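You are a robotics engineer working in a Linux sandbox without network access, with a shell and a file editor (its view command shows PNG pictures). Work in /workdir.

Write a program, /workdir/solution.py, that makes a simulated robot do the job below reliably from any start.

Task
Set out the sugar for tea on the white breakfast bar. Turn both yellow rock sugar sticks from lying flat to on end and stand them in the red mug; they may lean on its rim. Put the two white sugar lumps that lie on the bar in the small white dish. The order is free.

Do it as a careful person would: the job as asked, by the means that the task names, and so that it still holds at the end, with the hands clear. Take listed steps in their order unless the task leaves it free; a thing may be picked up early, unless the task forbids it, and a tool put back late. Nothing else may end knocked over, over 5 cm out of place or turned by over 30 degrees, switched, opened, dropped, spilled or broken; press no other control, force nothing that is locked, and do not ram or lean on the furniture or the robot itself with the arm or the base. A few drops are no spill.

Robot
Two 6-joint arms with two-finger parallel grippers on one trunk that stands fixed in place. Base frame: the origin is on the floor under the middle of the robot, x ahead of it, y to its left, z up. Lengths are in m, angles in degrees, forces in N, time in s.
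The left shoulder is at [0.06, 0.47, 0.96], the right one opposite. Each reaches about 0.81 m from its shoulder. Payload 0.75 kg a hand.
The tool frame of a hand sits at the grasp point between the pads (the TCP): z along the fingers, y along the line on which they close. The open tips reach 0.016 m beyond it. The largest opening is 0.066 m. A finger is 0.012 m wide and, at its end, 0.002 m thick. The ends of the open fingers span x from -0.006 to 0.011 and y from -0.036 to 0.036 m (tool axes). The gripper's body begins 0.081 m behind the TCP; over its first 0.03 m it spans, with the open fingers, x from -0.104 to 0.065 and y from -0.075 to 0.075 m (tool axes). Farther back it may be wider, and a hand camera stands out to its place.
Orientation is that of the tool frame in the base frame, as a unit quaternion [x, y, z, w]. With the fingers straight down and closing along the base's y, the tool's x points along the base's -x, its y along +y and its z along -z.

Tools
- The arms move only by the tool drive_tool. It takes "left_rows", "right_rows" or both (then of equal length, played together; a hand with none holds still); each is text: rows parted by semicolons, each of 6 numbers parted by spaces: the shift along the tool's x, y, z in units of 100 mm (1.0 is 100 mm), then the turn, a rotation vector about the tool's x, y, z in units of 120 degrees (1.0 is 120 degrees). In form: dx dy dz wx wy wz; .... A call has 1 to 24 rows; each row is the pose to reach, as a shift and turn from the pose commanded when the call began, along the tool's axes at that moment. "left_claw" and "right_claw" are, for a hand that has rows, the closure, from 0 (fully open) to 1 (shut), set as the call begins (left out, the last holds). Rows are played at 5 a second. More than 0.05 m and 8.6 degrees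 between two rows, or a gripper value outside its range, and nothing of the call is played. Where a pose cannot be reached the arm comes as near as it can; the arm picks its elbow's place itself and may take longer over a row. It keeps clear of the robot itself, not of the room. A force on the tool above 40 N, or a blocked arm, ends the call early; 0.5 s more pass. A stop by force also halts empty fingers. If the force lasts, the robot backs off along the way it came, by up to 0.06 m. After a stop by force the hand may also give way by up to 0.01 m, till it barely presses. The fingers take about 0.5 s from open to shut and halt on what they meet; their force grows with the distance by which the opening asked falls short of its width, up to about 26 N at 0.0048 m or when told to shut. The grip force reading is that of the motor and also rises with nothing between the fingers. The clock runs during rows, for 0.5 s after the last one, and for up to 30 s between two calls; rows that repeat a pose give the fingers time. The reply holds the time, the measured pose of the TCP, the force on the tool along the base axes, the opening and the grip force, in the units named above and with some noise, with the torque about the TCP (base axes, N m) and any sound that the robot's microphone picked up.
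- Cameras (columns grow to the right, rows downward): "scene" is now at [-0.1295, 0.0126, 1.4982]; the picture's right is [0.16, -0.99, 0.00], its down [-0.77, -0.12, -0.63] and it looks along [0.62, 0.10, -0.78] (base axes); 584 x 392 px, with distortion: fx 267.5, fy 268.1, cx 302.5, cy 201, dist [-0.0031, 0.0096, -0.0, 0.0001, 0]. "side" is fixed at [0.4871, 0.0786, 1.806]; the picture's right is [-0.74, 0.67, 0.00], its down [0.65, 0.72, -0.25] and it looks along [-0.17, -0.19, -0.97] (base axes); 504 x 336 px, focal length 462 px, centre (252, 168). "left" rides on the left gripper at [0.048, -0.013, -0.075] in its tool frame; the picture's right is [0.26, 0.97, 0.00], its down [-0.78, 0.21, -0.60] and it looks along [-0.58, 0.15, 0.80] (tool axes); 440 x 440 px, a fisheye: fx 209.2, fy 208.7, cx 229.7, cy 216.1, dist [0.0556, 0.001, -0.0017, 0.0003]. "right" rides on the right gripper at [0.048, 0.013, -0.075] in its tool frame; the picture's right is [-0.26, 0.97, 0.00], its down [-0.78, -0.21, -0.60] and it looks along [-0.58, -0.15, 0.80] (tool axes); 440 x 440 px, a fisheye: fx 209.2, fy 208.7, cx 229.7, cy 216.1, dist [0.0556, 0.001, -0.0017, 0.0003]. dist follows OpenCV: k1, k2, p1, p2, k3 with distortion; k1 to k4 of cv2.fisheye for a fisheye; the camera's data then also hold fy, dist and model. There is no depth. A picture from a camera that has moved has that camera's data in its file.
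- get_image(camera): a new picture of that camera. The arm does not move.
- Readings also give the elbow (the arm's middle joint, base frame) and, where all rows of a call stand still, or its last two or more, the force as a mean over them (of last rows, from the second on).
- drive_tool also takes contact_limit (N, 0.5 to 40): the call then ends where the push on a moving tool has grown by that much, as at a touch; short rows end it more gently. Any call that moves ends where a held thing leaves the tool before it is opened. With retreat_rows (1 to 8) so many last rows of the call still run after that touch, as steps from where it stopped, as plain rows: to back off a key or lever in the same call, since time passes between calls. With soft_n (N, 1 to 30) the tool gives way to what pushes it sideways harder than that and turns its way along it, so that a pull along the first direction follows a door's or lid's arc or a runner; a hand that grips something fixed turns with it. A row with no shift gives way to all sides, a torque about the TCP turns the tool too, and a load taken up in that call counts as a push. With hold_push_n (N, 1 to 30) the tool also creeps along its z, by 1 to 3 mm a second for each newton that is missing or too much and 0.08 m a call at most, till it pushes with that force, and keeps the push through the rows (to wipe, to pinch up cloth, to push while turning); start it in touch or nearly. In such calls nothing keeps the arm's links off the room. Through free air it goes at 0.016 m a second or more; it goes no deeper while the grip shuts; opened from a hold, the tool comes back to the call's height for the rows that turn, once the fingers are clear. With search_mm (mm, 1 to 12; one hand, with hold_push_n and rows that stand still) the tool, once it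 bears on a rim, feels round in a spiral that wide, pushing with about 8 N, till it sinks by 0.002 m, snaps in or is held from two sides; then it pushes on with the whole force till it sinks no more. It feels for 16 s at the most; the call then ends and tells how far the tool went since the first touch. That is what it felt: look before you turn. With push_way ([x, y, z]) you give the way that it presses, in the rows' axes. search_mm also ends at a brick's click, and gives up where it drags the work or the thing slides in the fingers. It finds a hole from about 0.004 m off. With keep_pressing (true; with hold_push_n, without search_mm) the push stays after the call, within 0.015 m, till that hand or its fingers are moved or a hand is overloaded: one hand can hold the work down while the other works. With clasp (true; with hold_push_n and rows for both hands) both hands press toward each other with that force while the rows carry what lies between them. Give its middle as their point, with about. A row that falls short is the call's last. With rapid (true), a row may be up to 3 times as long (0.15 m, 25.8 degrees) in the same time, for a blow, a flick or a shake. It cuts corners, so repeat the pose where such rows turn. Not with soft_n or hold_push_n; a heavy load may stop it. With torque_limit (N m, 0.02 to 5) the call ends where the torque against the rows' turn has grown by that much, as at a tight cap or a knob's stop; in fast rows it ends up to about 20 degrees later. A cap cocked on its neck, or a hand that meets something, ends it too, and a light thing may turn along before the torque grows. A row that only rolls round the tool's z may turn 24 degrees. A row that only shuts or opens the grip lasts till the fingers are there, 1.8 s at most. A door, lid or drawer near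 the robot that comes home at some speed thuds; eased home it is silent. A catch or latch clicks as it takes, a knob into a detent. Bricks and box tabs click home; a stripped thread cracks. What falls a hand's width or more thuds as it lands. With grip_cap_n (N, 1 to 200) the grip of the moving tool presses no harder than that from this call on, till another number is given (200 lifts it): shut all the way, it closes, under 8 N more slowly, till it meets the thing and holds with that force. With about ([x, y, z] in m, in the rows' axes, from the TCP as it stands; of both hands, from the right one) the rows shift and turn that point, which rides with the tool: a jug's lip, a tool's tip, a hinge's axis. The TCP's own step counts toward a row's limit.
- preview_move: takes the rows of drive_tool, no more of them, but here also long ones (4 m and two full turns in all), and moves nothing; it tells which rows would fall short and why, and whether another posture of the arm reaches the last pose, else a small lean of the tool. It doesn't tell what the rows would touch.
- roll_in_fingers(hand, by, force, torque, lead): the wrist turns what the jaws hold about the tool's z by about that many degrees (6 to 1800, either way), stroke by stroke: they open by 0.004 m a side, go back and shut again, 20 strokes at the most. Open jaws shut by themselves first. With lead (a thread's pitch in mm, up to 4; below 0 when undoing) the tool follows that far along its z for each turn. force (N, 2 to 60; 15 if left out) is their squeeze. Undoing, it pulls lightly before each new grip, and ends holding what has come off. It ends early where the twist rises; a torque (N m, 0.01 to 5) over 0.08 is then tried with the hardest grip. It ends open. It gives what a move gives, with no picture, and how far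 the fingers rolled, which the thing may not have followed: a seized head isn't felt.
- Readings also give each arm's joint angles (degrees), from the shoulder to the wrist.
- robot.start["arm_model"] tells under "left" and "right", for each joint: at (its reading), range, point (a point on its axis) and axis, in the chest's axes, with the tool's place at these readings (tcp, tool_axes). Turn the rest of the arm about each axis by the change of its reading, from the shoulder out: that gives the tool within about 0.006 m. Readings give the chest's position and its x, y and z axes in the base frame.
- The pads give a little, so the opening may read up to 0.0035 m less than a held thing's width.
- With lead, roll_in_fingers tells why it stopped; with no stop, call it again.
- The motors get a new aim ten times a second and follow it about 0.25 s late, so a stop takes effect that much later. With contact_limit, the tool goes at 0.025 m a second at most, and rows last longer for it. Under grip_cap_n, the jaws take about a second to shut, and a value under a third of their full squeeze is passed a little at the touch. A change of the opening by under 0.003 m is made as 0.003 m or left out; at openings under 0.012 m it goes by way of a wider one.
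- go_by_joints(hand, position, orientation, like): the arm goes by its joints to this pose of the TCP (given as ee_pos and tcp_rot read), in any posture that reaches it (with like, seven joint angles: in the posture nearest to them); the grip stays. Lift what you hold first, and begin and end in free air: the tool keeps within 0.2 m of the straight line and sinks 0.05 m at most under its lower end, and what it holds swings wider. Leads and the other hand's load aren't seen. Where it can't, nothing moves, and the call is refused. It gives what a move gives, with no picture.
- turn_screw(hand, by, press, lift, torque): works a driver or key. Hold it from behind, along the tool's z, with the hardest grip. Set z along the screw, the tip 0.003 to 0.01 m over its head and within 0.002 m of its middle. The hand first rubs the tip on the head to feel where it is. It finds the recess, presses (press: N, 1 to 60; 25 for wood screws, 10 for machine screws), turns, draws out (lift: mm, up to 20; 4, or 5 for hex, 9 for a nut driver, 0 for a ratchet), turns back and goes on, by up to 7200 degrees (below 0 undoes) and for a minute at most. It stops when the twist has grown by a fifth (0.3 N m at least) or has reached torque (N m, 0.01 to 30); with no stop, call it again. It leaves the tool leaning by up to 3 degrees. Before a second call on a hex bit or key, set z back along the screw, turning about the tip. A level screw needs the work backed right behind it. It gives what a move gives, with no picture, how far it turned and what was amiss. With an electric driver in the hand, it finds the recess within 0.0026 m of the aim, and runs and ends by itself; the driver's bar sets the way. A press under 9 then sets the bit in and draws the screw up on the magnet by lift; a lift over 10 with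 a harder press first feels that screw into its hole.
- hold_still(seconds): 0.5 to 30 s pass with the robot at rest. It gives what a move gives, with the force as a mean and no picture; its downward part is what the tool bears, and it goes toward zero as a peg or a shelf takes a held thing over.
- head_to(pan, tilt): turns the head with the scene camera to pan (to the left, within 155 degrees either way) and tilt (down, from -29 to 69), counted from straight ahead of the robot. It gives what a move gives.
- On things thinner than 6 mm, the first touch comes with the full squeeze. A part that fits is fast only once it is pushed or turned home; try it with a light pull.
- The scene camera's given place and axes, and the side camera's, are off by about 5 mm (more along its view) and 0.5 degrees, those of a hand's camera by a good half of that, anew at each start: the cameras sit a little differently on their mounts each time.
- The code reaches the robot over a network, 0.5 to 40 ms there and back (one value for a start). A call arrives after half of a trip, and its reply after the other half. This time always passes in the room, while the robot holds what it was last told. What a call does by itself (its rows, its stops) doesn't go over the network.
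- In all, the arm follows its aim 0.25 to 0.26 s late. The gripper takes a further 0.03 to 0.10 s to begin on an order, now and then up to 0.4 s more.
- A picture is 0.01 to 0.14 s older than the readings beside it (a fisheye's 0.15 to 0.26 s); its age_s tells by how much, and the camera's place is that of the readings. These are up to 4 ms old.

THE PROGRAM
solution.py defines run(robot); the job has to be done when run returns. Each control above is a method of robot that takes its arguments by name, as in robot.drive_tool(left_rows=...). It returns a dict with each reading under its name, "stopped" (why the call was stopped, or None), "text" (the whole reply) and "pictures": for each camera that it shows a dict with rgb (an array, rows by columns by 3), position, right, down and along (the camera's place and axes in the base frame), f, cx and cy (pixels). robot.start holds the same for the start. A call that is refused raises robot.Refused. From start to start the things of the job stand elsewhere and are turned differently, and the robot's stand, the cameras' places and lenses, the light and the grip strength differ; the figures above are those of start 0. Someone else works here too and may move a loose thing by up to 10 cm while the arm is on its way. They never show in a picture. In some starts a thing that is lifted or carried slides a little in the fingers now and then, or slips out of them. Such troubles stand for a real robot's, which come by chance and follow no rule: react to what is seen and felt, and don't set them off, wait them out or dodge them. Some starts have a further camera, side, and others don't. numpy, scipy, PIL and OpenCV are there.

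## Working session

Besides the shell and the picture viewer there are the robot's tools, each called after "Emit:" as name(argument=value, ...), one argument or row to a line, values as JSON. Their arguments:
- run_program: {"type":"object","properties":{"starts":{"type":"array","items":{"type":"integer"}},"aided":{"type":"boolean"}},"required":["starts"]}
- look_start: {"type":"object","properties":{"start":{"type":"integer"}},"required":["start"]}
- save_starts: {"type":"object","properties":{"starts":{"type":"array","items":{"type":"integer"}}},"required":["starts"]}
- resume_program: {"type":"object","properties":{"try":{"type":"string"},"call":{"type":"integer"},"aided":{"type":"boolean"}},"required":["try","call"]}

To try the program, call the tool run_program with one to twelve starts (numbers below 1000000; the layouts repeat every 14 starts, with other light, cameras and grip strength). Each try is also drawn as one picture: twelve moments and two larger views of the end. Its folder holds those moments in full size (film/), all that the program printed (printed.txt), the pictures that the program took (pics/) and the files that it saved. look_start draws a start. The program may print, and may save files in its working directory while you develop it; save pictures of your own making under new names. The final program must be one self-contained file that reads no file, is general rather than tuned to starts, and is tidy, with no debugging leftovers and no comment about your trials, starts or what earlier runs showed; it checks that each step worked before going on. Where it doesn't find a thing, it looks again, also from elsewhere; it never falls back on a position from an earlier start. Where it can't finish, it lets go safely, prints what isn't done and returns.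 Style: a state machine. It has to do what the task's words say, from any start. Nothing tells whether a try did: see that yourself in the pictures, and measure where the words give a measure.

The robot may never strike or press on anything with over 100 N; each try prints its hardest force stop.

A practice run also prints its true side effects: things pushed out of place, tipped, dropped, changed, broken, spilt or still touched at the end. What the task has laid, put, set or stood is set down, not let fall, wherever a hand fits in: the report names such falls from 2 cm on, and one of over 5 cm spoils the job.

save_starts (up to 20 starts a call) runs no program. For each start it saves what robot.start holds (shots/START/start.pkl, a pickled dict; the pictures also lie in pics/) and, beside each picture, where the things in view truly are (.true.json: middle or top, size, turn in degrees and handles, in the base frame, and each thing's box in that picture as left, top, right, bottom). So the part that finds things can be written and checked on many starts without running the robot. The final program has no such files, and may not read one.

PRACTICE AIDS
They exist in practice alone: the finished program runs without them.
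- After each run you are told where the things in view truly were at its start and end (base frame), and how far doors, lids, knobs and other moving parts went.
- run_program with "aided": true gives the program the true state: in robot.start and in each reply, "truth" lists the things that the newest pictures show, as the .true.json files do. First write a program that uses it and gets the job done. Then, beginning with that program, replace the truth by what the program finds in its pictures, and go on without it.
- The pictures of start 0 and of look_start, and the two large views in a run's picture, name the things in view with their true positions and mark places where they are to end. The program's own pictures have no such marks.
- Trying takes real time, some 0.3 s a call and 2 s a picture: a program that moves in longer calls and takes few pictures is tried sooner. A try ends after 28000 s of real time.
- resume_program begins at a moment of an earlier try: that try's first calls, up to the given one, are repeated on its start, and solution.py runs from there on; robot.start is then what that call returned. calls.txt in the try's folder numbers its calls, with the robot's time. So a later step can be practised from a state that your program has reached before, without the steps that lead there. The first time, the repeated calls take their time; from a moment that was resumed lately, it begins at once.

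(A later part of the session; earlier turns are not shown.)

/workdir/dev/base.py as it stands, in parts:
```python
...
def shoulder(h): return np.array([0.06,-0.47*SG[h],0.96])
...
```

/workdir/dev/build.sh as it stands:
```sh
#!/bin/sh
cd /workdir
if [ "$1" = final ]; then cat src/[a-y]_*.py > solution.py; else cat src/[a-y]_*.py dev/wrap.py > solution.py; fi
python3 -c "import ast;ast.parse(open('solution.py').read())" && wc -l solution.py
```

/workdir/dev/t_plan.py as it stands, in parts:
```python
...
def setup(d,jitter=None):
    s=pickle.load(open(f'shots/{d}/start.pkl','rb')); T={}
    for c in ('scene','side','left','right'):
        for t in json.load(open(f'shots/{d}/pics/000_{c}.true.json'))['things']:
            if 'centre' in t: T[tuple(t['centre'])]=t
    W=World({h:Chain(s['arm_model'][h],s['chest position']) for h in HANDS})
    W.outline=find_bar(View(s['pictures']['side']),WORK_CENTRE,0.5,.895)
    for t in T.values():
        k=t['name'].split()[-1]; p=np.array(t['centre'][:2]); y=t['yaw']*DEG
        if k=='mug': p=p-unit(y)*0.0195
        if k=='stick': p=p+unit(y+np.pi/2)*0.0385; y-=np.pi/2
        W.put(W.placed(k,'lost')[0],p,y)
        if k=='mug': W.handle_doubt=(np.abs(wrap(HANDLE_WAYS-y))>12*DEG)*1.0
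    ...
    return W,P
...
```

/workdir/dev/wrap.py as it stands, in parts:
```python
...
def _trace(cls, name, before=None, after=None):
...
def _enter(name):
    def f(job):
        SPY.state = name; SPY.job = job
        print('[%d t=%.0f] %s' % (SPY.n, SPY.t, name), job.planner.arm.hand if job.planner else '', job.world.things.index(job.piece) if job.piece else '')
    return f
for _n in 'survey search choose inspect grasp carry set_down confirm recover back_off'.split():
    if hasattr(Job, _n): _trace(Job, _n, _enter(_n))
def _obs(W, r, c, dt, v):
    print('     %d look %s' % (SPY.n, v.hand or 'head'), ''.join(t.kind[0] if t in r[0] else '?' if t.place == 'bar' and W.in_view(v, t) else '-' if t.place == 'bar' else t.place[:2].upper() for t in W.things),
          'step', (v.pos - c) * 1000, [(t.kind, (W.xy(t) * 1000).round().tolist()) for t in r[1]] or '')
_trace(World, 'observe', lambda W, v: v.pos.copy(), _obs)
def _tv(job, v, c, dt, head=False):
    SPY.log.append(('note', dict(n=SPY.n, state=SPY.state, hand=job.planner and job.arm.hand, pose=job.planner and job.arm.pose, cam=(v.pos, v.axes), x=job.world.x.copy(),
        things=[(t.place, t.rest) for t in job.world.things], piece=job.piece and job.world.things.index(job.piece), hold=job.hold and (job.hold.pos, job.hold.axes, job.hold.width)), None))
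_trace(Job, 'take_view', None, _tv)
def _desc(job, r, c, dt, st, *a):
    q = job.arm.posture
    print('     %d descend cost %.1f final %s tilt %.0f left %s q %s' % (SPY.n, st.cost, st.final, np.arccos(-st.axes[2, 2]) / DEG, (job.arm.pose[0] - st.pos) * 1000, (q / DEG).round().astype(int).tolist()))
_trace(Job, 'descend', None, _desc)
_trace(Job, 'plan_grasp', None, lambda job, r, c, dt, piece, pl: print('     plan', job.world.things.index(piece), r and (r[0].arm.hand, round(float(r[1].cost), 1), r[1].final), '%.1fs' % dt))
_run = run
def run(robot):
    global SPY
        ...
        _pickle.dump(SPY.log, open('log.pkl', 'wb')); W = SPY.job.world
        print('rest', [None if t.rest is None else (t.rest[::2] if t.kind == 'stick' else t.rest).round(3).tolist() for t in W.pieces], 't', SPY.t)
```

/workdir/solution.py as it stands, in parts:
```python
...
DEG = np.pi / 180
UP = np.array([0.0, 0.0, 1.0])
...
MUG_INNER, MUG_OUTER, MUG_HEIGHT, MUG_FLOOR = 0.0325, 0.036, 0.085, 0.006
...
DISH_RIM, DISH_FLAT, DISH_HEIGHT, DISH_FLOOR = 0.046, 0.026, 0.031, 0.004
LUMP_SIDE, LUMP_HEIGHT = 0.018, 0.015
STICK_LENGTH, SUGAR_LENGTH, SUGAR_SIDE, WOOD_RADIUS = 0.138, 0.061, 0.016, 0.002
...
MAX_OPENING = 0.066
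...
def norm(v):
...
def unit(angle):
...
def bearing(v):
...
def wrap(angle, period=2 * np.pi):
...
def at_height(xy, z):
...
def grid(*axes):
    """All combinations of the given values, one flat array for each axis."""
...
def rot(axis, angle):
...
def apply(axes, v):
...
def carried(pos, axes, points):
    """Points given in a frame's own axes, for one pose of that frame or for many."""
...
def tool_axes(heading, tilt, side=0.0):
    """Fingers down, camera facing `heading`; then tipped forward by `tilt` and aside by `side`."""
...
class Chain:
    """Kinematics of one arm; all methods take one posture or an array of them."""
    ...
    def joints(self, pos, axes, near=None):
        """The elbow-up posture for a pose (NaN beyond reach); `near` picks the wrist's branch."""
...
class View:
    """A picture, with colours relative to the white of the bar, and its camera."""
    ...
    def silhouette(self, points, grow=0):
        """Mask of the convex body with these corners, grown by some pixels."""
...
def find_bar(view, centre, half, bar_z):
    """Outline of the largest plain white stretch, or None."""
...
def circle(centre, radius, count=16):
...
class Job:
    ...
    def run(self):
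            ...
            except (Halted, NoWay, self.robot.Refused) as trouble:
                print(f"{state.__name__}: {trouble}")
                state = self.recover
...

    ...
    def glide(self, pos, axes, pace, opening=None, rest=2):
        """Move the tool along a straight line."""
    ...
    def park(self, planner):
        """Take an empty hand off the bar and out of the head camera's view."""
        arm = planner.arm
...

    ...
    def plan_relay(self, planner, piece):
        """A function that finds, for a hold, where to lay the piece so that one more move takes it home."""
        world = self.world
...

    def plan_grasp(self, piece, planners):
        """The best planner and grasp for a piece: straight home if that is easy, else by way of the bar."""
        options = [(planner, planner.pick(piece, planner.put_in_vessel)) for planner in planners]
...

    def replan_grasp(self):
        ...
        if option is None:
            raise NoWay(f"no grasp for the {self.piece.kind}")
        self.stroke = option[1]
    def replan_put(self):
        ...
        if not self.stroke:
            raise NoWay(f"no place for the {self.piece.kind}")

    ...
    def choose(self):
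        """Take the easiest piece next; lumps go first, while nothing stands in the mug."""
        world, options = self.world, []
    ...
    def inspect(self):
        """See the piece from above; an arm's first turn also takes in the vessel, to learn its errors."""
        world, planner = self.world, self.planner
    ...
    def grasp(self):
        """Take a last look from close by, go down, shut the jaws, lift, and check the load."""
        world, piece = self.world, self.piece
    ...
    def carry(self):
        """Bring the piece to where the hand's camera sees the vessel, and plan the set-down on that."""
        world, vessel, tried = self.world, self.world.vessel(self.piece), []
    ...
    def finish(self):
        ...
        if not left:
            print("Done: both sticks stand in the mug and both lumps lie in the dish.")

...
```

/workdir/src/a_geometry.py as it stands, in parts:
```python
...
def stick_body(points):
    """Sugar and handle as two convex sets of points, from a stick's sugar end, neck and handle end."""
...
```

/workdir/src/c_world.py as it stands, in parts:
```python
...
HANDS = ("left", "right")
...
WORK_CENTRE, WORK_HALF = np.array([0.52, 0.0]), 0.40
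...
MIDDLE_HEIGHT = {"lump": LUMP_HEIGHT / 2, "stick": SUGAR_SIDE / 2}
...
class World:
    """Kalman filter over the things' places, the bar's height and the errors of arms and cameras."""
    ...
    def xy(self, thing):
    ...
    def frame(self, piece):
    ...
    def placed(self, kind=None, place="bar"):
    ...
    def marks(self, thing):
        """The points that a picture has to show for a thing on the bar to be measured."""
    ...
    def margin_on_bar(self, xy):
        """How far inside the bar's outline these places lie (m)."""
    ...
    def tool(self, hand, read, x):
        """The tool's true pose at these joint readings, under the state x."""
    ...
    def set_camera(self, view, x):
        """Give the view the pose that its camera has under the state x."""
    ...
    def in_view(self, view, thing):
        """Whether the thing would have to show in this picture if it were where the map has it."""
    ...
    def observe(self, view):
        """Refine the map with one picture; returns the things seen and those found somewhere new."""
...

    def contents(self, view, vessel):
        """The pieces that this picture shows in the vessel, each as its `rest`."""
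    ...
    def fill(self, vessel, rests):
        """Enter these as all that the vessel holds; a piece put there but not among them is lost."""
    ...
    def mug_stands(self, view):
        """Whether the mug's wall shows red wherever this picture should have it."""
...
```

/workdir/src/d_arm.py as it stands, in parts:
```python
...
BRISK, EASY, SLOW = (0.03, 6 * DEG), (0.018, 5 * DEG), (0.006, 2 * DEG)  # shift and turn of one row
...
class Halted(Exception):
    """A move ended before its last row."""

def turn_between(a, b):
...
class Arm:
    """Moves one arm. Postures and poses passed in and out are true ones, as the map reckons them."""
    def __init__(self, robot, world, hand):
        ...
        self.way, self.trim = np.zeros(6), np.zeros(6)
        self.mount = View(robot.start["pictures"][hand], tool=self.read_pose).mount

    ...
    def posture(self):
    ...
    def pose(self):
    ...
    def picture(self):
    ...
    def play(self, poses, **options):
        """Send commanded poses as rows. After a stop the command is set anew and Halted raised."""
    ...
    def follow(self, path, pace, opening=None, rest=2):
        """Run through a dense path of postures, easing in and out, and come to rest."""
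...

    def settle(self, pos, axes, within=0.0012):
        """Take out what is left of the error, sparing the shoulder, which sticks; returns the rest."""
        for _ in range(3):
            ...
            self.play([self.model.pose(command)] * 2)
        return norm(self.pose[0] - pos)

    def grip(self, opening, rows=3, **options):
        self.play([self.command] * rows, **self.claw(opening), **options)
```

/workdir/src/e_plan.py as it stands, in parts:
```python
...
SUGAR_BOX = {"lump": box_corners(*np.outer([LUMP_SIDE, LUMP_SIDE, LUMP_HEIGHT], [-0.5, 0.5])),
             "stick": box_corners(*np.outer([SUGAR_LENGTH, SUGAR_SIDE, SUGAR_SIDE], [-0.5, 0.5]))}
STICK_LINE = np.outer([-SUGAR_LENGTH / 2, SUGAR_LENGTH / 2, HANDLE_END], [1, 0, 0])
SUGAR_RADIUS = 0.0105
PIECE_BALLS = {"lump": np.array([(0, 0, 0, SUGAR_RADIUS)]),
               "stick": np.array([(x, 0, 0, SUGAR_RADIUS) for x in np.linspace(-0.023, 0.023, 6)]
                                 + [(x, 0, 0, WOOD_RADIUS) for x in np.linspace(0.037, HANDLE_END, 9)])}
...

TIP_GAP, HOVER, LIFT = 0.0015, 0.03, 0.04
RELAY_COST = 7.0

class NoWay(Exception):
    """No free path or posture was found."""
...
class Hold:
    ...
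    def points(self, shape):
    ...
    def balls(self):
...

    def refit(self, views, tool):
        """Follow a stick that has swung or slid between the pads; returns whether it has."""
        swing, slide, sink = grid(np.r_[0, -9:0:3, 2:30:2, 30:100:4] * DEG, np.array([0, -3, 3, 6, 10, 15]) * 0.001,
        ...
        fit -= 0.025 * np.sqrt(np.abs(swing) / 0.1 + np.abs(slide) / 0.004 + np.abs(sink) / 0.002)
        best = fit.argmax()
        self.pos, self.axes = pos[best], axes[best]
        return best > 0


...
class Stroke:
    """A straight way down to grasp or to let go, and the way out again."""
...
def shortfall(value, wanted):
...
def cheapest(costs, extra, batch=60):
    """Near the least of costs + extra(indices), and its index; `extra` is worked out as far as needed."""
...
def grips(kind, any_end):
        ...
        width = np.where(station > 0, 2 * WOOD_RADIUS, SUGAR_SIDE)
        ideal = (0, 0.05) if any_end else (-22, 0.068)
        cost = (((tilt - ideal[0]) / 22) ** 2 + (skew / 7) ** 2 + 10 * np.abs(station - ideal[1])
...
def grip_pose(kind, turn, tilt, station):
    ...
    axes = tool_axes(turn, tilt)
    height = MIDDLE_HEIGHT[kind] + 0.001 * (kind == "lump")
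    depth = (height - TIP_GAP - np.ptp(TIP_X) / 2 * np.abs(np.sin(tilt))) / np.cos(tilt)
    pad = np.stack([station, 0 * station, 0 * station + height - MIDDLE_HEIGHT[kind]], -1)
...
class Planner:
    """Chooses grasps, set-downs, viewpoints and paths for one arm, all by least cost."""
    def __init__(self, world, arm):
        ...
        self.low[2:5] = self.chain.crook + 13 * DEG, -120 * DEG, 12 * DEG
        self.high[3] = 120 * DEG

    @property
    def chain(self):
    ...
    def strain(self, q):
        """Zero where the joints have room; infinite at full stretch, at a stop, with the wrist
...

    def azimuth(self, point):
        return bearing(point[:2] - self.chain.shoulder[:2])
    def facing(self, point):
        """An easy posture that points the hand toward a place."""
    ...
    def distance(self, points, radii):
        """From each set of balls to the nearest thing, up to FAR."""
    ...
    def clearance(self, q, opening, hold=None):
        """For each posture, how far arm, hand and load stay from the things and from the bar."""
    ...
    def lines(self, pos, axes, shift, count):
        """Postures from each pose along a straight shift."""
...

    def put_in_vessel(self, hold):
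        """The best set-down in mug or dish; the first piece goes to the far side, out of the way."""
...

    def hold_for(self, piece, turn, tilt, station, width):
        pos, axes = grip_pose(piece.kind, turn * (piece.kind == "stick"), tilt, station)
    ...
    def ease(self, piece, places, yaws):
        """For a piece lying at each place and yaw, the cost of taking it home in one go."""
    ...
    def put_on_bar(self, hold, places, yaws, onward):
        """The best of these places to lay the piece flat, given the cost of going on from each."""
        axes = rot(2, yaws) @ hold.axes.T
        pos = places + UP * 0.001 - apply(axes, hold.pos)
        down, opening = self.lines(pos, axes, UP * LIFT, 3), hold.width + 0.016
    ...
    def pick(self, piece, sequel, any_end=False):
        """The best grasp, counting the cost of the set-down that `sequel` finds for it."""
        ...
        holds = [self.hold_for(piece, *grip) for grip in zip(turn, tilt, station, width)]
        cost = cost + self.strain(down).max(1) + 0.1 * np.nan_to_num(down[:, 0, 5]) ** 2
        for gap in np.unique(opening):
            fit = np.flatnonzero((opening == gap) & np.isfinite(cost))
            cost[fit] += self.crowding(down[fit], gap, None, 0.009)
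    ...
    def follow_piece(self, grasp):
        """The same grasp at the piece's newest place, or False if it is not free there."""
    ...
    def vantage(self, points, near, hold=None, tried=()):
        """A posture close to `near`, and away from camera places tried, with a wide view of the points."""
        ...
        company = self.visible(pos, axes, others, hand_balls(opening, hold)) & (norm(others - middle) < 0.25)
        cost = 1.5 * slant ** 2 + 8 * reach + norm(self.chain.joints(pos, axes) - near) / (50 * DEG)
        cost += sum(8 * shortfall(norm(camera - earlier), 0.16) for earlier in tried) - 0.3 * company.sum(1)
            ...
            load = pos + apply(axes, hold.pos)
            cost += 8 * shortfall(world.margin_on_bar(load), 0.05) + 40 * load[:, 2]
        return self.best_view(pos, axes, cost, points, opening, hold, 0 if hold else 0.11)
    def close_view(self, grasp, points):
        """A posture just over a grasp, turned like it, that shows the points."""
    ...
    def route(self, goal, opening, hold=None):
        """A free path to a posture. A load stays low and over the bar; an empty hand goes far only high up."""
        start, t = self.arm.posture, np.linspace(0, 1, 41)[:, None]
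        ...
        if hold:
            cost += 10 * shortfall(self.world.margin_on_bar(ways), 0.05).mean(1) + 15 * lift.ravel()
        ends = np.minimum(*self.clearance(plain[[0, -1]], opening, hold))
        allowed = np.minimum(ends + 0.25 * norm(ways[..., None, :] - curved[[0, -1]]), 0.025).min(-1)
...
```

```bash
cd /workdir; python3 - <<'EOF'
p='src/e_plan.py'; s=open(p).read()
s=s.replace("TIP_GAP, HOVER, LIFT = 0.0015, 0.03, 0.04\n","TIP_GAP, HOVER, LIFT, DROP = {\"lump\": 0.003, \"stick\": 0.0015}, 0.03, 0.04, 0.003\n")
s=s.replace('''    height = MIDDLE_HEIGHT[kind] + 0.001 * (kind == "lump")
    depth = (height - TIP_GAP - np.ptp''','''    height = MIDDLE_HEIGHT[kind] + 0.001 * (kind == "lump")
    depth = (height - TIP_GAP[kind] - np.ptp''')
s=s.replace("ideal = (0, 0.05) if any_end else (-22, 0.068)","ideal = (0, 0.05) if any_end else (-28, 0.068)")
s=s.replace('''    def refit(self, views, tool):''','''    def matches(self, opening):
        """Whether jaws that stopped at this opening can be holding the piece."""
        return 0.2 * self.width < opening < self.width + 0.006

    def refit(self, views, tool):''')
s=s.replace('''        """Follow a stick that has swung or slid between the pads; returns whether it has."""''','''        """Follow a stick that has swung or slid between the pads."""''')
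s=s.replace('''        best = fit.argmax()
        self.pos, self.axes = pos[best], axes[best]
        return best > 0
''','''        self.pos, self.axes = pos[fit.argmax()], axes[fit.argmax()]
''')
s=s.replace('''        self.high[3] = 120 * DEG
''','''        self.high[3] = 120 * DEG
        self.dice = np.random.default_rng(0)
''')
s=s.replace('''    def azimuth(self, point):''','''    def variety(self, piece, count):
        """Costs that keep the arm from repeating just what has failed with this piece."""
        return piece.failures * self.dice.random(count)

    def azimuth(self, point):''')
a=s.index("    def put_in_vessel("); b=s.index("    def hold_for(")
s=s[:a]+'''    def put_in_vessel(self, hold, near=None):
        """The best set-down in mug or dish. The first piece goes to the far side, out of the way;
        a stick enters nearer the mug's middle than where it will stand."""
        world, kind = self.world, hold.piece.kind
        foot = world.foot(world.vessel(hold.piece))
        swing = np.array([0, -15, 15, -30, 30, -50, 50, -70, 70, -90, 90])
        spots = np.r_[[np.zeros(3)], circle(np.zeros(3), 0.013, 12)]
        if kind == "stick":
            spots, aside = np.r_[spots, circle(np.zeros(3), 0.017, 12)], 0.017 * unit(45 * DEG)
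            swing, lean, spot, inward, drop = grid(swing, [0, 5, -5, 9, 15, 22], range(len(spots)), [1, 0.5, 0], [DROP])
            tilt = np.pi / 2 - np.arctan2(-hold.axes[2, 0], -hold.axes[0, 0]) - lean * DEG
            cost, rise, floor = (lean / 9) ** 2, MUG_HEIGHT - MUG_FLOOR + 0.018, MUG_FLOOR
            anchor, opening, wanted = hold.points(STICK_LINE)[0], hold.width + 0.014, 0.009
        else:
            swing, tilt, spot, inward, drop = grid(swing, np.r_[-10:30:10, 30:71:5] * DEG, range(len(spots)), [0],
                                                   [DROP, 0.007, 0.011, 0.016])
            level, aside = (tool_axes(0, tilt) @ hold.axes)[:, 2, 2], np.array([0.013, 0])
            cost = 3 * (1 - level) + tilt ** 2 + ((drop - DROP) / 0.005) ** 2
            rise, floor = DISH_HEIGHT + 0.008, DISH_FLOOR
            anchor, opening, wanted = hold.pos, hold.width + 0.009, 0.006
        if not world.placed(kind, "home"):
            cost = cost + 200 * norm(np.c_[spots[spot, 0], np.abs(spots[spot, 1])] - aside)
        azimuth = self.azimuth(foot)
        axes, spot = tool_axes(azimuth + swing * DEG, tilt), apply(rot(2, azimuth), spots[spot])
        pos = foot + spot - apply(axes, anchor)
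        pos[:, 2] += foot[2] + floor + drop - carried(pos, axes, hold.points(SUGAR_BOX[kind]))[..., 2].min(1)
        entry = UP * (rise - drop[:, None]) - spot * inward[:, None]
        exits = -axes[..., 2] * 0.045 if kind == "stick" else entry
        load, ends = hold.balls(), self.lines(pos, axes, entry, 2)
        cost = (cost + (swing / 70) ** 2 + self.strain(ends).max(1) + self.variety(hold.piece, len(cost))
                + 3 * shortfall(self.distance(carried(pos, axes, load[:, :3]), load[:, 3]), wanted))
        if kind == "stick":
            mouth = foot + spot * (1 - 0.8 * inward[:, None]) + UP * (MUG_HEIGHT - 0.005)
            cost += 10 * shortfall(self.distance(mouth[:, None], SUGAR_RADIUS), 0.02)
        if near is not None:
            cost += np.nan_to_num(norm(ends[:, 1] - near)) / (100 * DEG)

        def crowding(i):
            down = self.lines(pos[i], axes[i], entry[i], 7 if kind == "stick" else 3)
            out = self.lines(pos[i], axes[i], exits[i], 3)
            free = np.isfinite(self.strain(down).max(1) + self.strain(out).max(1)
                               + self.crowding(down, hold.width, hold))
            return np.where(free, np.maximum(self.crowding(down, hold.width, None, wanted),
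                                             self.crowding(out, opening, None, wanted)), np.inf)

        cost, k = cheapest(cost, crowding)
        return k is not None and Stroke(cost, pos[k], axes[k], entry[k], exits[k], opening, hold)

'''+s[b:]
s=s.replace('''        pos = places + UP * 0.001 - apply(axes, hold.pos)''','''        pos = places + UP * 0.002 - apply(axes, hold.pos)''')
s=s.replace('''        cost = cost + self.strain(down).max(1) + 0.1 * np.nan_to_num(down[:, 0, 5]) ** 2
''','''        cost = cost + self.strain(down).max(1) + 0.1 * np.nan_to_num(down[:, 0, 5]) ** 2
        cost += self.variety(piece, len(cost))
''')
s=s.replace("cost = 1.5 * slant ** 2 + 8 * reach + norm(self.chain.joints(pos, axes) - near) / (50 * DEG)","cost = 1.5 * slant ** 2 + 8 * reach + norm(self.chain.joints(pos, axes) - near) / ((35 if hold else 50) * DEG)")
s=s.replace("cost += 8 * shortfall(world.margin_on_bar(load), 0.05) + 40 * load[:, 2]","cost += 8 * shortfall(world.margin_on_bar(load), 0.08) + 40 * load[:, 2]")
s=s.replace('''            cost += 10 * shortfall(self.world.margin_on_bar(ways), 0.05).mean(1) + 15 * lift.ravel()
''','''            cost += 10 * shortfall(self.world.margin_on_bar(ways), 0.08).mean(1) + 15 * lift.ravel()
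            for thing in self.world.placed():
                cost += 4 * shortfall(norm((ways - self.world.middle(thing))[..., :2]), 0.1).mean(1)
''')
s=s.replace('''        """A free path to a posture. A load stays low and over the bar; an empty hand goes far only high up."""''','''        """A free path to a posture. A load stays low and over bare bar; an empty hand goes far only high up."""''')
open(p,'w').write(s)
EOF
cat > src/f_job.py <<'EOF'

# ---------------------------------------------------------------- the job

PARK = np.array([0.25, 0.5, 1.15])
HEAD_POSES = [(0, 45), (-25, 50), (25, 50)]
GRIP_FORCE = {"lump": 15, "stick": 200}
STEP, BLOCKED = 0.013, 0.006  # a step of a descent, and the lag that shows a touch
MAX_FAILURES, MAX_SEARCHES, MAX_STEPS = 8, 3, 250


class Job:
    """The state machine: each state is a method that returns the next one, or None at the end.

    begin -> survey -> choose -> inspect -> grasp -> carry -> set_down -> confirm -> survey ...
    survey leads to search while a thing is missing, and choose to review when nothing is left
    to do. A halted move, a failed check or a dead end leads to recover.
    """

    def __init__(self, robot):
        start = robot.start
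        self.robot, self.troubles = robot, (Halted, NoWay, ValueError, robot.Refused)
        self.world = World({hand: Chain(start["arm_model"][hand], start["chest position"]) for hand in HANDS})
        self.planners = [Planner(self.world, Arm(robot, self.world, hand)) for hand in HANDS]
        self.planner = self.piece = self.vessel = self.stroke = self.hold = self.escape = None
        self.vain_searches, self.calibrated, self.unchecked = 0, set(), []

    @property
    def arm(self):
        return self.planner.arm

    def run(self):
        state = self.begin
        for _ in range(MAX_STEPS):
            try:
                state = state()
            except self.troubles as trouble:
                print(f"{state.__name__}: {trouble}")
                state = self.recover
            if state is None:
                break
        self.finish()

    # ------------------------------------------------------------ looking

    def take_view(self, head=False):
        view = View(self.robot.get_image(camera="scene")["pictures"]["scene"]) if head else self.arm.picture()
        self.world.set_camera(view, self.world.x)
        return view

    def look_from(self, posture, opening=MAX_OPENING):
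        """Go to a posture and add the hand's picture to the map; returns it, the things seen and those moved."""
        self.travel(posture, opening)
        view = self.take_view()
        return view, *self.world.observe(view)

    def look_past_load(self):
        """Check the load in the hand's and the head's picture, and add both to the map."""
        world, views = self.world, [self.take_view(), self.take_view(head=True)]
        self.check_hold()
        if self.piece.kind == "stick":
            self.hold.refit(views, self.arm.pose)
        for view in views:
            view.held = np.any([view.silhouette(part, 2) for part in self.hold.body(self.arm.pose)], 0)
        seen, moved = world.observe(views[0])
        if self.vessel is world.mug and self.vessel in seen:
            standing = world.contents(views[0], self.vessel)
            if len(standing) == len(world.placed("stick", "home")):
                world.fill(self.vessel, standing)
        return views[0], seen, moved + world.observe(views[1])[1]

    def check_hold(self):
        if not self.hold.matches(self.arm.opening):
            self.lose_piece()
            raise Halted(f"the {self.piece.kind} has slipped")

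    def lose_piece(self):
        self.world.put(self.piece, self.hold.frame(self.arm.pose)[0])
        self.hold, self.piece.place = None, "lost"

    # ------------------------------------------------------------ moving

    def travel(self, goal, opening=MAX_OPENING, rest=2):
        """Go to a posture by a free path; an empty hand takes this opening on the way."""
        if self.hold:
            self.arm.follow(self.planner.route(goal, self.hold.width, self.hold), EASY, rest=rest)
        else:
            self.arm.follow(self.planner.route(goal, max(opening, self.arm.opening)), BRISK, opening, rest)

    def descend(self, stroke):
        """Go down a stroke in short steps, and stop where the tool falls behind as at a touch."""
        start = self.escape = stroke.pos + stroke.entry
        for share in np.linspace(0, 1, 2 + int(norm(stroke.entry) / STEP))[1:]:
            goal = start - share * stroke.entry
            self.arm.glide(goal, stroke.axes, SLOW)
            if (self.arm.pose[0] - goal)[2] > BLOCKED:
                raise Halted("something is in the way")
        self.arm.settle(stroke.pos, stroke.axes)

    def withdraw(self, stroke):
        self.arm.glide(stroke.pos + stroke.exit, stroke.axes, EASY)
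        self.escape = None

    def park(self, planner):
        """Take an empty hand off the bar and out of the head camera's view."""
        arm = planner.arm
        goal = arm.chain.joints(PARK * [1, np.sign(arm.chain.shoulder[1]), 1], tool_axes(0, 20 * DEG))
        goal[5] = np.clip(arm.posture[5], -70 * DEG, 70 * DEG)
        if norm(arm.pose[0] - arm.chain.pose(goal)[0]) > 0.04:
            self.planner = planner
            arm.follow(planner.route(goal, arm.opening), BRISK, rest=0)

    def use(self, planner):
        for other in self.planners:
            if other is not planner:
                self.park(other)
        self.planner = planner

    def nearest(self, point):
        return min(self.planners, key=lambda planner: norm((planner.chain.shoulder - point)[:2]))

    # ------------------------------------------------------------ planning

    def plan_relay(self, planner, piece):
        """A function that finds, for a hold, where to lay the piece so that one more move takes it home."""
        world = self.world
        x, y, yaws = grid(*(WORK_CENTRE[:, None] + np.arange(-WORK_HALF, WORK_HALF, 0.04)),
                          np.arange(0, 360, 30 if piece.kind == "lump" else 20) * DEG)
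        places = at_height(np.stack([x, y], -1), world.bar_z + MIDDLE_HEIGHT[piece.kind])
        room = world.margin_on_bar(carried(places, rot(2, yaws), PIECE_BALLS[piece.kind][:, :3])).min(1)
        places, yaws = places[room > 0.05], yaws[room > 0.05]
        onward = np.min([other.ease(piece, places, yaws) for other in self.planners], 0).clip(max=40)
        return lambda hold: planner.put_on_bar(hold, places, yaws, onward + 6 * norm(places - world.foot(piece)))

    def plan_grasp(self, piece, planners):
        """The best planner and grasp for a piece: straight home if that is easy, else by way of the bar."""
        options = [(planner, planner.pick(piece, planner.put_in_vessel)) for planner in planners]
        if not any(grasp and grasp.cost < RELAY_COST + 3 for _, grasp in options):
            options += [(planner, planner.pick(piece, self.plan_relay(planner, piece), True)) for planner in planners]
        return min((option for option in options if option[1]), key=lambda option: option[1].cost, default=None)

    def replan_grasp(self):
        option = self.plan_grasp(self.piece, [self.planner])
        if option is None:
            raise NoWay(f"no grasp for the {self.piece.kind}")
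        self.stroke = option[1]

    def replan_put(self, near=None):
        """Plan the way into the vessel or, failing that, onto the bar."""
        final = self.stroke.final and self.vessel.place == "bar" and self.piece.failures < MAX_FAILURES
        put = final and self.planner.put_in_vessel(self.hold, near)
        put = put or self.plan_relay(self.planner, self.piece)(self.hold)
        if not put:
            raise NoWay(f"no place for the {self.piece.kind}")
        self.stroke = put

    # ------------------------------------------------------------ states

    def begin(self):
        """Take both hands out of the way, and find the bar with the head."""
        self.use(None)
        for pan, tilt in HEAD_POSES:
            self.robot.head_to(pan=pan, tilt=tilt)
            self.world.outline = find_bar(self.take_view(head=True), WORK_CENTRE, WORK_HALF + 0.1, self.world.bar_z)
            if self.world.outline is not None:
                return self.survey
        return None

    def survey(self):
        """Map the bar from the head."""
        self.use(None)
        self.world.observe(self.take_view(head=True))
        return self.search if self.world.placed(place="lost") and self.vain_searches < MAX_SEARCHES else self.choose

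    def search(self):
        """Look for what is missing with the hand cameras, first where it was last, each time from other places."""
        world = self.world
        spots = WORK_CENTRE + np.stack(grid(*[np.arange(-WORK_HALF, WORK_HALF, 0.16)] * 2), -1)
        spots = at_height(spots + 0.055 * self.vain_searches, world.bar_z)
        spots = [spot for spot in spots if world.margin_on_bar(spot) > -0.02
                 and norm(spot - self.nearest(spot).chain.shoulder) < 0.85]
        self.vain_searches += 1
        while spots and world.placed(place="lost"):
            spots.sort(key=lambda spot: norm(spot - world.foot(world.placed(place="lost")[0])))
            spot = spots.pop(0)
            self.use(self.nearest(spot))
            with suppress(NoWay):
                self.look_from(self.planner.vantage(circle(spot, 0.08), self.planner.facing(spot)))
        missing = [world.vessel(piece) for piece in world.pieces if piece.place == "lost"]
        self.unchecked += [v for v in world.placed() if v in missing and v not in self.unchecked]
        if not world.placed(place="lost"):
            self.vain_searches -= 1
            return self.choose
        return self.review if self.unchecked else self.survey

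    def choose(self):
        """Take the easiest piece next; lumps go first, while nothing stands in the mug."""
        world, options = self.world, []
        for piece in sorted(world.pieces, key=lambda piece: piece.failures):
            if piece.place == world.vessel(piece).place == "bar" and piece.failures < MAX_FAILURES:
                option = self.plan_grasp(piece, self.planners)
                if option:
                    options.append((option[1].cost + 2 * piece.failures + 8 * (piece.kind == "stick"), piece, *option))
                    if options[-1][0] < 5 + 8 * (piece.kind == "stick") * (not world.placed("lump")):
                        break
        if not options:
            return self.review if self.unchecked else None
        _, self.piece, planner, self.stroke = min(options, key=lambda option: option[0])
        self.vessel = world.vessel(self.piece)
        self.use(planner)
        return self.inspect

    def inspect(self):
        """See the piece from above; an arm's first turn also takes in the vessel, to learn its errors."""
        world, planner, piece = self.world, self.planner, self.piece
        near, tried = planner.chain.joints(self.stroke.pos, self.stroke.axes), []
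        if planner not in self.calibrated:
            self.calibrated.add(planner)
            view, _, _ = self.look_from(planner.vantage(world.marks(self.vessel), planner.facing(world.foot(self.vessel))))
            tried.append(view.pos)
        for _ in range(2):
            view, seen, _ = self.look_from(planner.vantage(world.marks(piece), near, tried=tried))
            if piece in seen:
                return self.grasp
            tried.append(view.pos)
        piece.place = "lost"
        world.ghosts.append((piece.kind, world.xy(piece)))
        raise NoWay(f"the {piece.kind} is not where it was")

    def grasp(self):
        """Take a last look from close by, go down, shut the jaws, lift, and check the load."""
        world, piece = self.world, self.piece
        self.replan_grasp()
        view, seen, moved = self.look_from(self.planner.close_view(self.stroke, world.marks(piece)), self.stroke.opening)
        if piece in moved or (piece not in seen and world.in_view(view, piece)):
            piece.failures += 1
            return self.inspect if piece.failures < MAX_FAILURES else self.survey
        self.stroke = self.planner.follow_piece(self.stroke)
        if moved or not self.stroke:
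            self.replan_grasp()
        grasp = self.stroke
        self.travel(self.planner.top_of(grasp), grasp.opening)
        self.descend(grasp)
        self.arm.grip(0, grip_cap_n=GRIP_FORCE[piece.kind])
        if not grasp.hold.matches(self.arm.opening):
            self.arm.grip(grasp.opening)
            raise Halted(f"the jaws missed the {piece.kind}")
        self.hold, piece.place = grasp.hold, "hand"
        self.withdraw(grasp)
        self.look_past_load()
        return self.carry

    def carry(self):
        """Bring the piece to where the hand's camera sees the vessel, and plan the set-down on that."""
        world, vessel, tried = self.world, self.vessel, []
        self.replan_put()
        while self.stroke.final:
            self.travel(self.planner.vantage(world.marks(vessel), self.planner.top_of(self.stroke), self.hold, tried))
            view, seen, moved = self.look_past_load()
            tried.append(view.pos)
            sure = vessel in seen and vessel not in moved
            if not sure and len(tried) == 4:
                vessel.place = "lost"
                self.piece.failures += 1
            self.replan_put(self.arm.posture)
            if sure:
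                break
        return self.set_down

    def set_down(self):
        """Look once more from the top, lower the piece till it all but touches, let go and draw back."""
        world, piece, put = self.world, self.piece, self.stroke
        self.travel(self.planner.top_of(put))
        foot, middle = world.foot(self.vessel), self.hold.pos
        moved = self.look_past_load()[2]
        if (moved or norm(self.hold.pos - middle) > 0.004) and piece.failures < MAX_FAILURES:
            piece.failures += 1
            return self.carry
        if put.final:
            put.pos = put.pos + world.foot(self.vessel) - foot
        self.descend(put)
        self.check_hold()
        if put.final and self.vessel is world.mug and not world.mug_stands(self.take_view()):
            raise Halted("the mug is not around the stick")
        pos, axes = self.hold.frame(self.arm.pose)
        self.arm.grip(put.opening)
        self.hold = None
        if put.final:
            world.bring_home(piece, pos, axes)
            self.unchecked = [vessel for vessel in world.placed() if vessel in map(world.vessel, world.placed(place="home"))]
        else:
            world.put(piece, pos, bearing(axes[:, 0]), 0.004)
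        self.withdraw(put)
        return self.confirm if put.final else self.survey

    def confirm(self):
        """Count what the vessel holds, from up to three sides."""
        world, vessel, planner = self.world, self.vessel, self.planner
        expected = sum(world.vessel(piece) is vessel and piece.place != "bar" for piece in world.pieces)
        self.unchecked.remove(vessel)
        found, tried = [], []
        while len(tried) < 3 and len(found) < expected:
            view, seen, _ = self.look_from(planner.vantage(world.marks(vessel), planner.facing(world.foot(vessel)), tried=tried))
            tried.append(view.pos)
            if vessel in seen:
                found = max(found, world.contents(view, vessel), key=len)
        world.fill(vessel, found)
        return self.survey

    def review(self):
        """Turn to a vessel that has not been looked into since the last piece was moved."""
        self.piece, self.vessel = None, self.unchecked[0]
        self.use(self.nearest(self.world.foot(self.vessel)))
        return self.confirm

    def recover(self):
        """Back out upward; then go on with the piece if it is still held, else look the bar over."""
        if self.piece:
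            self.piece.failures += 1
        if self.hold and not self.hold.matches(self.arm.opening):
            self.lose_piece()
        if self.planner:
            pos, axes = self.arm.pose
            goal, self.escape = pos + UP * 0.02 * (not self.hold) if self.escape is None else self.escape, None
            with suppress(*self.troubles):
                self.arm.glide(goal, axes, EASY)
        if self.hold and self.piece.failures > MAX_FAILURES + 1:
            self.let_down()
        return self.carry if self.hold else self.begin if self.world.outline is None else self.survey

    # ------------------------------------------------------------ the end

    def let_down(self):
        """Lower what the hand holds just where it is, till it touches, and let go."""
        pos, axes = self.arm.pose
        rise = UP * max(self.planner.clearance(self.arm.posture, self.hold.width, self.hold)[1], 0)
        stroke = Stroke(0, pos - rise, axes, rise, rise, self.hold.width + 0.014, self.hold)
        with suppress(*self.troubles):
            self.descend(stroke)
        self.lose_piece()
        with suppress(*self.troubles):
            self.arm.grip(stroke.opening)
            self.withdraw(stroke)

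    def finish(self):
        if self.hold:
            self.let_down()
        for planner in self.planners:
            with suppress(*self.troubles):
                self.park(planner)
        left = [piece for piece in self.world.pieces if piece.place != "home"]
        for piece in left:
            print(f"Not done: a {piece.kind} was not seen in the {self.world.vessel(piece).kind}.")
        if not left:
            print("Done: both sticks stand in the mug and both lumps lie in the dish.")


def run(robot):
    Job(robot).run()
EOF
python3 - <<'EOF'
p='/workdir/src/e_plan.py'; s=open(p).read()
s=s.replace('''    def matches(self, opening):''','''    def frame(self, tool):
        """The piece's middle and axes for a pose of the tool."""
        return tool[0] + tool[1] @ self.pos, tool[1] @ self.axes

    def body(self, tool):
        if self.piece.kind == "stick":
            return stick_body(carried(*self.frame(tool), STICK_LINE))
        return [carried(*self.frame(tool), 1.3 * SUGAR_BOX["lump"])]

    def matches(self, opening):''')
s=s.replace('''    def put_in_vessel(''','''    def top_of(self, stroke):
        return self.chain.joints(stroke.pos + stroke.entry, stroke.axes)

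    def put_in_vessel(''')
open(p,'w').write(s)
p='/workdir/src/d_arm.py'; s=open(p).read()
s=s.replace('''    def settle(self''','''    def glide(self, pos, axes, pace):
        """Move the tool along a straight line."""
        (start, turned), share = self.pose, np.linspace(0, 1, 12)[:, None]
        turns = Rotation.from_rotvec(turn_between(turned, axes) * share).as_matrix() @ turned
        path = self.chain.joints(start + (pos - start) * share, turns, self.posture)
        if np.isnan(path).any():
            raise Halted("out of reach")
        self.follow(path, pace)

    def settle(self''')
s=s.replace('''which sticks; returns the rest."""''','''which sticks."""''').replace("        return norm(self.pose[0] - pos)\n","")
s=s.replace('''    def grip(self, opening, rows=3, **options):
        self.play([self.command] * rows,''','''    def grip(self, opening, **options):
        self.play([self.command] * 5,''')
s=s.replace('''    """A move ended before its last row."""''','''    """A move or the check after it has failed."""''')
open(p,'w').write(s)
p='/workdir/src/c_world.py'; s=open(p).read()
s=s.replace('''    def contents(self, view, vessel):''','''    def bring_home(self, piece, pos, axes):
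        """Enter a piece that was let go in its vessel with its middle and axes so."""
        off = pos - self.foot(self.vessel(piece))
        if piece.kind == "stick":
            end = at_height(off - axes[:, 0] * SUGAR_LENGTH / 2, MUG_FLOOR)
            piece.rest = end + np.outer([0, SUGAR_LENGTH, STICK_LENGTH], UP)
        else:
            piece.rest = at_height(off, DISH_FLOOR + LUMP_HEIGHT / 2)
        piece.place = "home"

    def contents(self, view, vessel):''')
open(p,'w').write(s)
p='/workdir/dev/wrap.py'; s=open(p).read()
s=s.replace("'survey search choose inspect grasp carry set_down confirm recover back_off'","'begin survey search choose inspect grasp carry set_down confirm review recover let_down'")
s=s.replace("        print('[%d t=%.0f] %s' % (SPY.n, SPY.t, name)","        if name not in ('survey', 'choose', 'carry', 'grasp', 'set_down', 'begin'): print('[%d t=%.0f] %s' % (SPY.n, SPY.t, name)")
a=s.index("def _obs("); b=s.index("def _tv(")
s=s[:a]+'''def _obs(W, r, c, dt, v):
    if v.hand or r[1]: print(' %d %s %s' % (SPY.n, SPY.state[:4], (v.hand or 'head')[0]), ''.join(t.kind[0] if t in r[0] else '?' if t.place == 'bar' and W.in_view(v, t) else '-' if t.place == 'bar' else t.place[0].upper() for t in W.things),
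          '%.1f' % (norm(v.pos - c) * 1000), [(t.kind, (W.xy(t) * 1000).round().astype(int).tolist()) for t in r[1]] or '')
_trace(World, 'observe', lambda W, v: v.pos.copy(), _obs)
_trace(Hold, 'refit', lambda h, *a: (h.pos, h.axes), lambda h, r, c, dt, *a: norm(h.pos - c[0]) > 1e-6 and print('   refit', (h.pos - c[0]) * 1000, '%.0f' % (turn_between(c[1], h.axes)[1] / DEG)))
_trace(World, 'contents', None, lambda W, r, c, dt, v, t: print('   holds', [(np.ravel(x[::2, :2] if x.ndim > 1 else x[:2]) * 1000).round().astype(int).tolist() for x in r]))
LAG = []
_trace(Arm, 'glide', None, lambda a, r, c, dt, pos, axes, pace: LAG.append((a.pose[0] - pos) * 1000))
'''+s[b:]
a=s.index("def _desc("); b=s.index("_trace(Job, 'plan_grasp'")
s=s[:a]+'''def _desc(job, r, c, dt, st, *a):
    print(' %d down c%.1f %s tilt %.0f left %s lag %s side %.0f' % (SPY.n, st.cost, '' if st.final else 'RELAY', np.arccos(-st.axes[2, 2]) / DEG, (job.arm.pose[0] - st.pos) * 1000, np.array(LAG)[:, 2].round().astype(int), norm(np.array(LAG)[:, :2]).max()))
    job.take_view()
_trace(Job, 'descend', lambda *a: LAG.clear(), _desc)
'''+s[b:]
s=s.replace("_trace(Job, 'plan_grasp', None, lambda job, r, c, dt, piece, pl: print('     plan'","_trace(Job, 'plan_grasp', None, lambda job, r, c, dt, piece, pl: len(pl) > 1 and print(' plan'")
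s=s.replace("hand=job.planner and job.arm.hand","hand=job.planner.arm.hand if job.planner else None")
s=s.replace("        print('rest', [None if t.rest is None else (t.rest[::2] if t.kind == 'stick' else t.rest).round(3).tolist() for t in W.pieces], 't', SPY.t)","        print('t', SPY.t)")
open(p,'w').write(s)
EOF
cat dev/t_plan.py dev/t_plan2.py; dev/build.sh; python3 -m pyflakes solution.py 2>&1 | head
```

```text
exec(open('/workdir/dev/load.py').read())
class Fake:
    def __init__(s,start): s.start=start
def setup(d,jitter=None):
    s=pickle.load(open(f'shots/{d}/start.pkl','rb')); T={}
    for c in ('scene','side','left','right'):
        for t in json.load(open(f'shots/{d}/pics/000_{c}.true.json'))['things']:
            if 'centre' in t: T[tuple(t['centre'])]=t
    W=World({h:Chain(s['arm_model'][h],s['chest position']) for h in HANDS})
    W.outline=find_bar(View(s['pictures']['side']),WORK_CENTRE,0.5,.895)
    for t in T.values():
        k=t['name'].split()[-1]; p=np.array(t['centre'][:2]); y=t['yaw']*DEG
        if k=='mug': p=p-unit(y)*0.0195
        if k=='stick': p=p+unit(y+np.pi/2)*0.0385; y-=np.pi/2
        W.put(W.placed(k,'lost')[0],p,y)
        if k=='mug': W.handle_doubt=(np.abs(wrap(HANDLE_WAYS-y))>12*DEG)*1.0
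    P={h:Planner(W,Arm(Fake(s),W,h)) for h in HANDS}
    return W,P
def desc(pl,st):
    z=st.axes[:,2]; q=pl.chain.joints(st.pos,st.axes)
    return 'tilt %2.0f q %s'%(np.arccos(-z[2])/DEG,(q/DEG).round().astype(int).tolist())
if __name__=='__main__':
  for d in sys.argv[1:]:
    W,P=setup(d); print('start',d,'mug',W.xy(W.mug)*100,'dish',W.xy(W.dish)*100)
    for piece in W.pieces:
        t0=time.time(); opts=[]
        for h,pl in P.items():
            def sequel(hold):
                piece.place='hand'; r=pl.put_in_vessel(hold); piece.place='bar'; return r
            g=pl.pick(piece,sequel)
            if g: opts.append((g.cost,h,g))
        if not opts: print('  ',piece.kind,W.xy(piece)*100,round(W.yaw(piece)/DEG),'NONE'); piece.place='lost'; continue
        c,h,g=min(opts,key=lambda o:o[0]); pl=P[h]; piece.place='hand'; put=pl.put_in_vessel(g.hold)
        print('  ',piece.kind,W.xy(piece)*100,round(W.yaw(piece)/DEG),h,'cost %.1f (put %.1f)'%(c,put.cost),'pick',desc(pl,g),'| put',desc(pl,put),'%.1fs'%(time.time()-t0))
        piece.place='home'; foot=W.foot(W.vessel(piece))
        if piece.kind=='lump': piece.rest=put.pos+put.axes@g.hold.pos-foot
        else: e=put.pos+put.axes@g.hold.points(STICK_LINE)[0]-foot; piece.rest=e+np.outer([0,SUGAR_LENGTH,STICK_LENGTH],UP)
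__name__='x'; exec(open('/workdir/dev/t_plan.py').read())
for d in sys.argv[1:]:
    W,P=setup(d); J=Job.__new__(Job); J.world=W; J.planners=list(P.values()); print('start',d,'mug',W.xy(W.mug)*100,'dish',W.xy(W.dish)*100)
    for piece in W.pieces:
      for rep in range(3):
        t0=time.time(); o=J.plan_grasp(piece,J.planners)
        if not o: print('  ',piece.kind,W.xy(piece)*100,round(W.yaw(piece)/DEG),'NONE'); piece.place='lost'; break
        pl,g=o; t1=time.time()-t0; J.planner=pl; J.piece=piece; J.stroke=g; J.hold=g.hold; piece.place='hand'; J.replan_put(); put=J.stroke
        print('  ',piece.kind,W.xy(piece)*100,round(W.yaw(piece)/DEG),pl.arm.hand,g.final,'cost %.1f (put %.1f)'%(g.cost,put.cost),'pick',desc(pl,g),'| put',desc(pl,put),'%.1fs'%t1)
        if not put.final:
            W.put(piece,put.pos+put.axes@g.hold.pos,bearing(put.axes@g.hold.axes[:,0])); continue
        piece.place='home'; foot=W.foot(W.vessel(piece))
        if piece.kind=='lump': piece.rest=at_height(put.pos+put.axes@g.hold.pos-foot,.0115)
        else: e=put.pos+put.axes@g.hold.points(STICK_LINE)[0]-foot; piece.rest=e+np.outer([0,SUGAR_LENGTH,STICK_LENGTH],UP)
        break
1984 solution.py
python3.13: No module named pyflakes
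```

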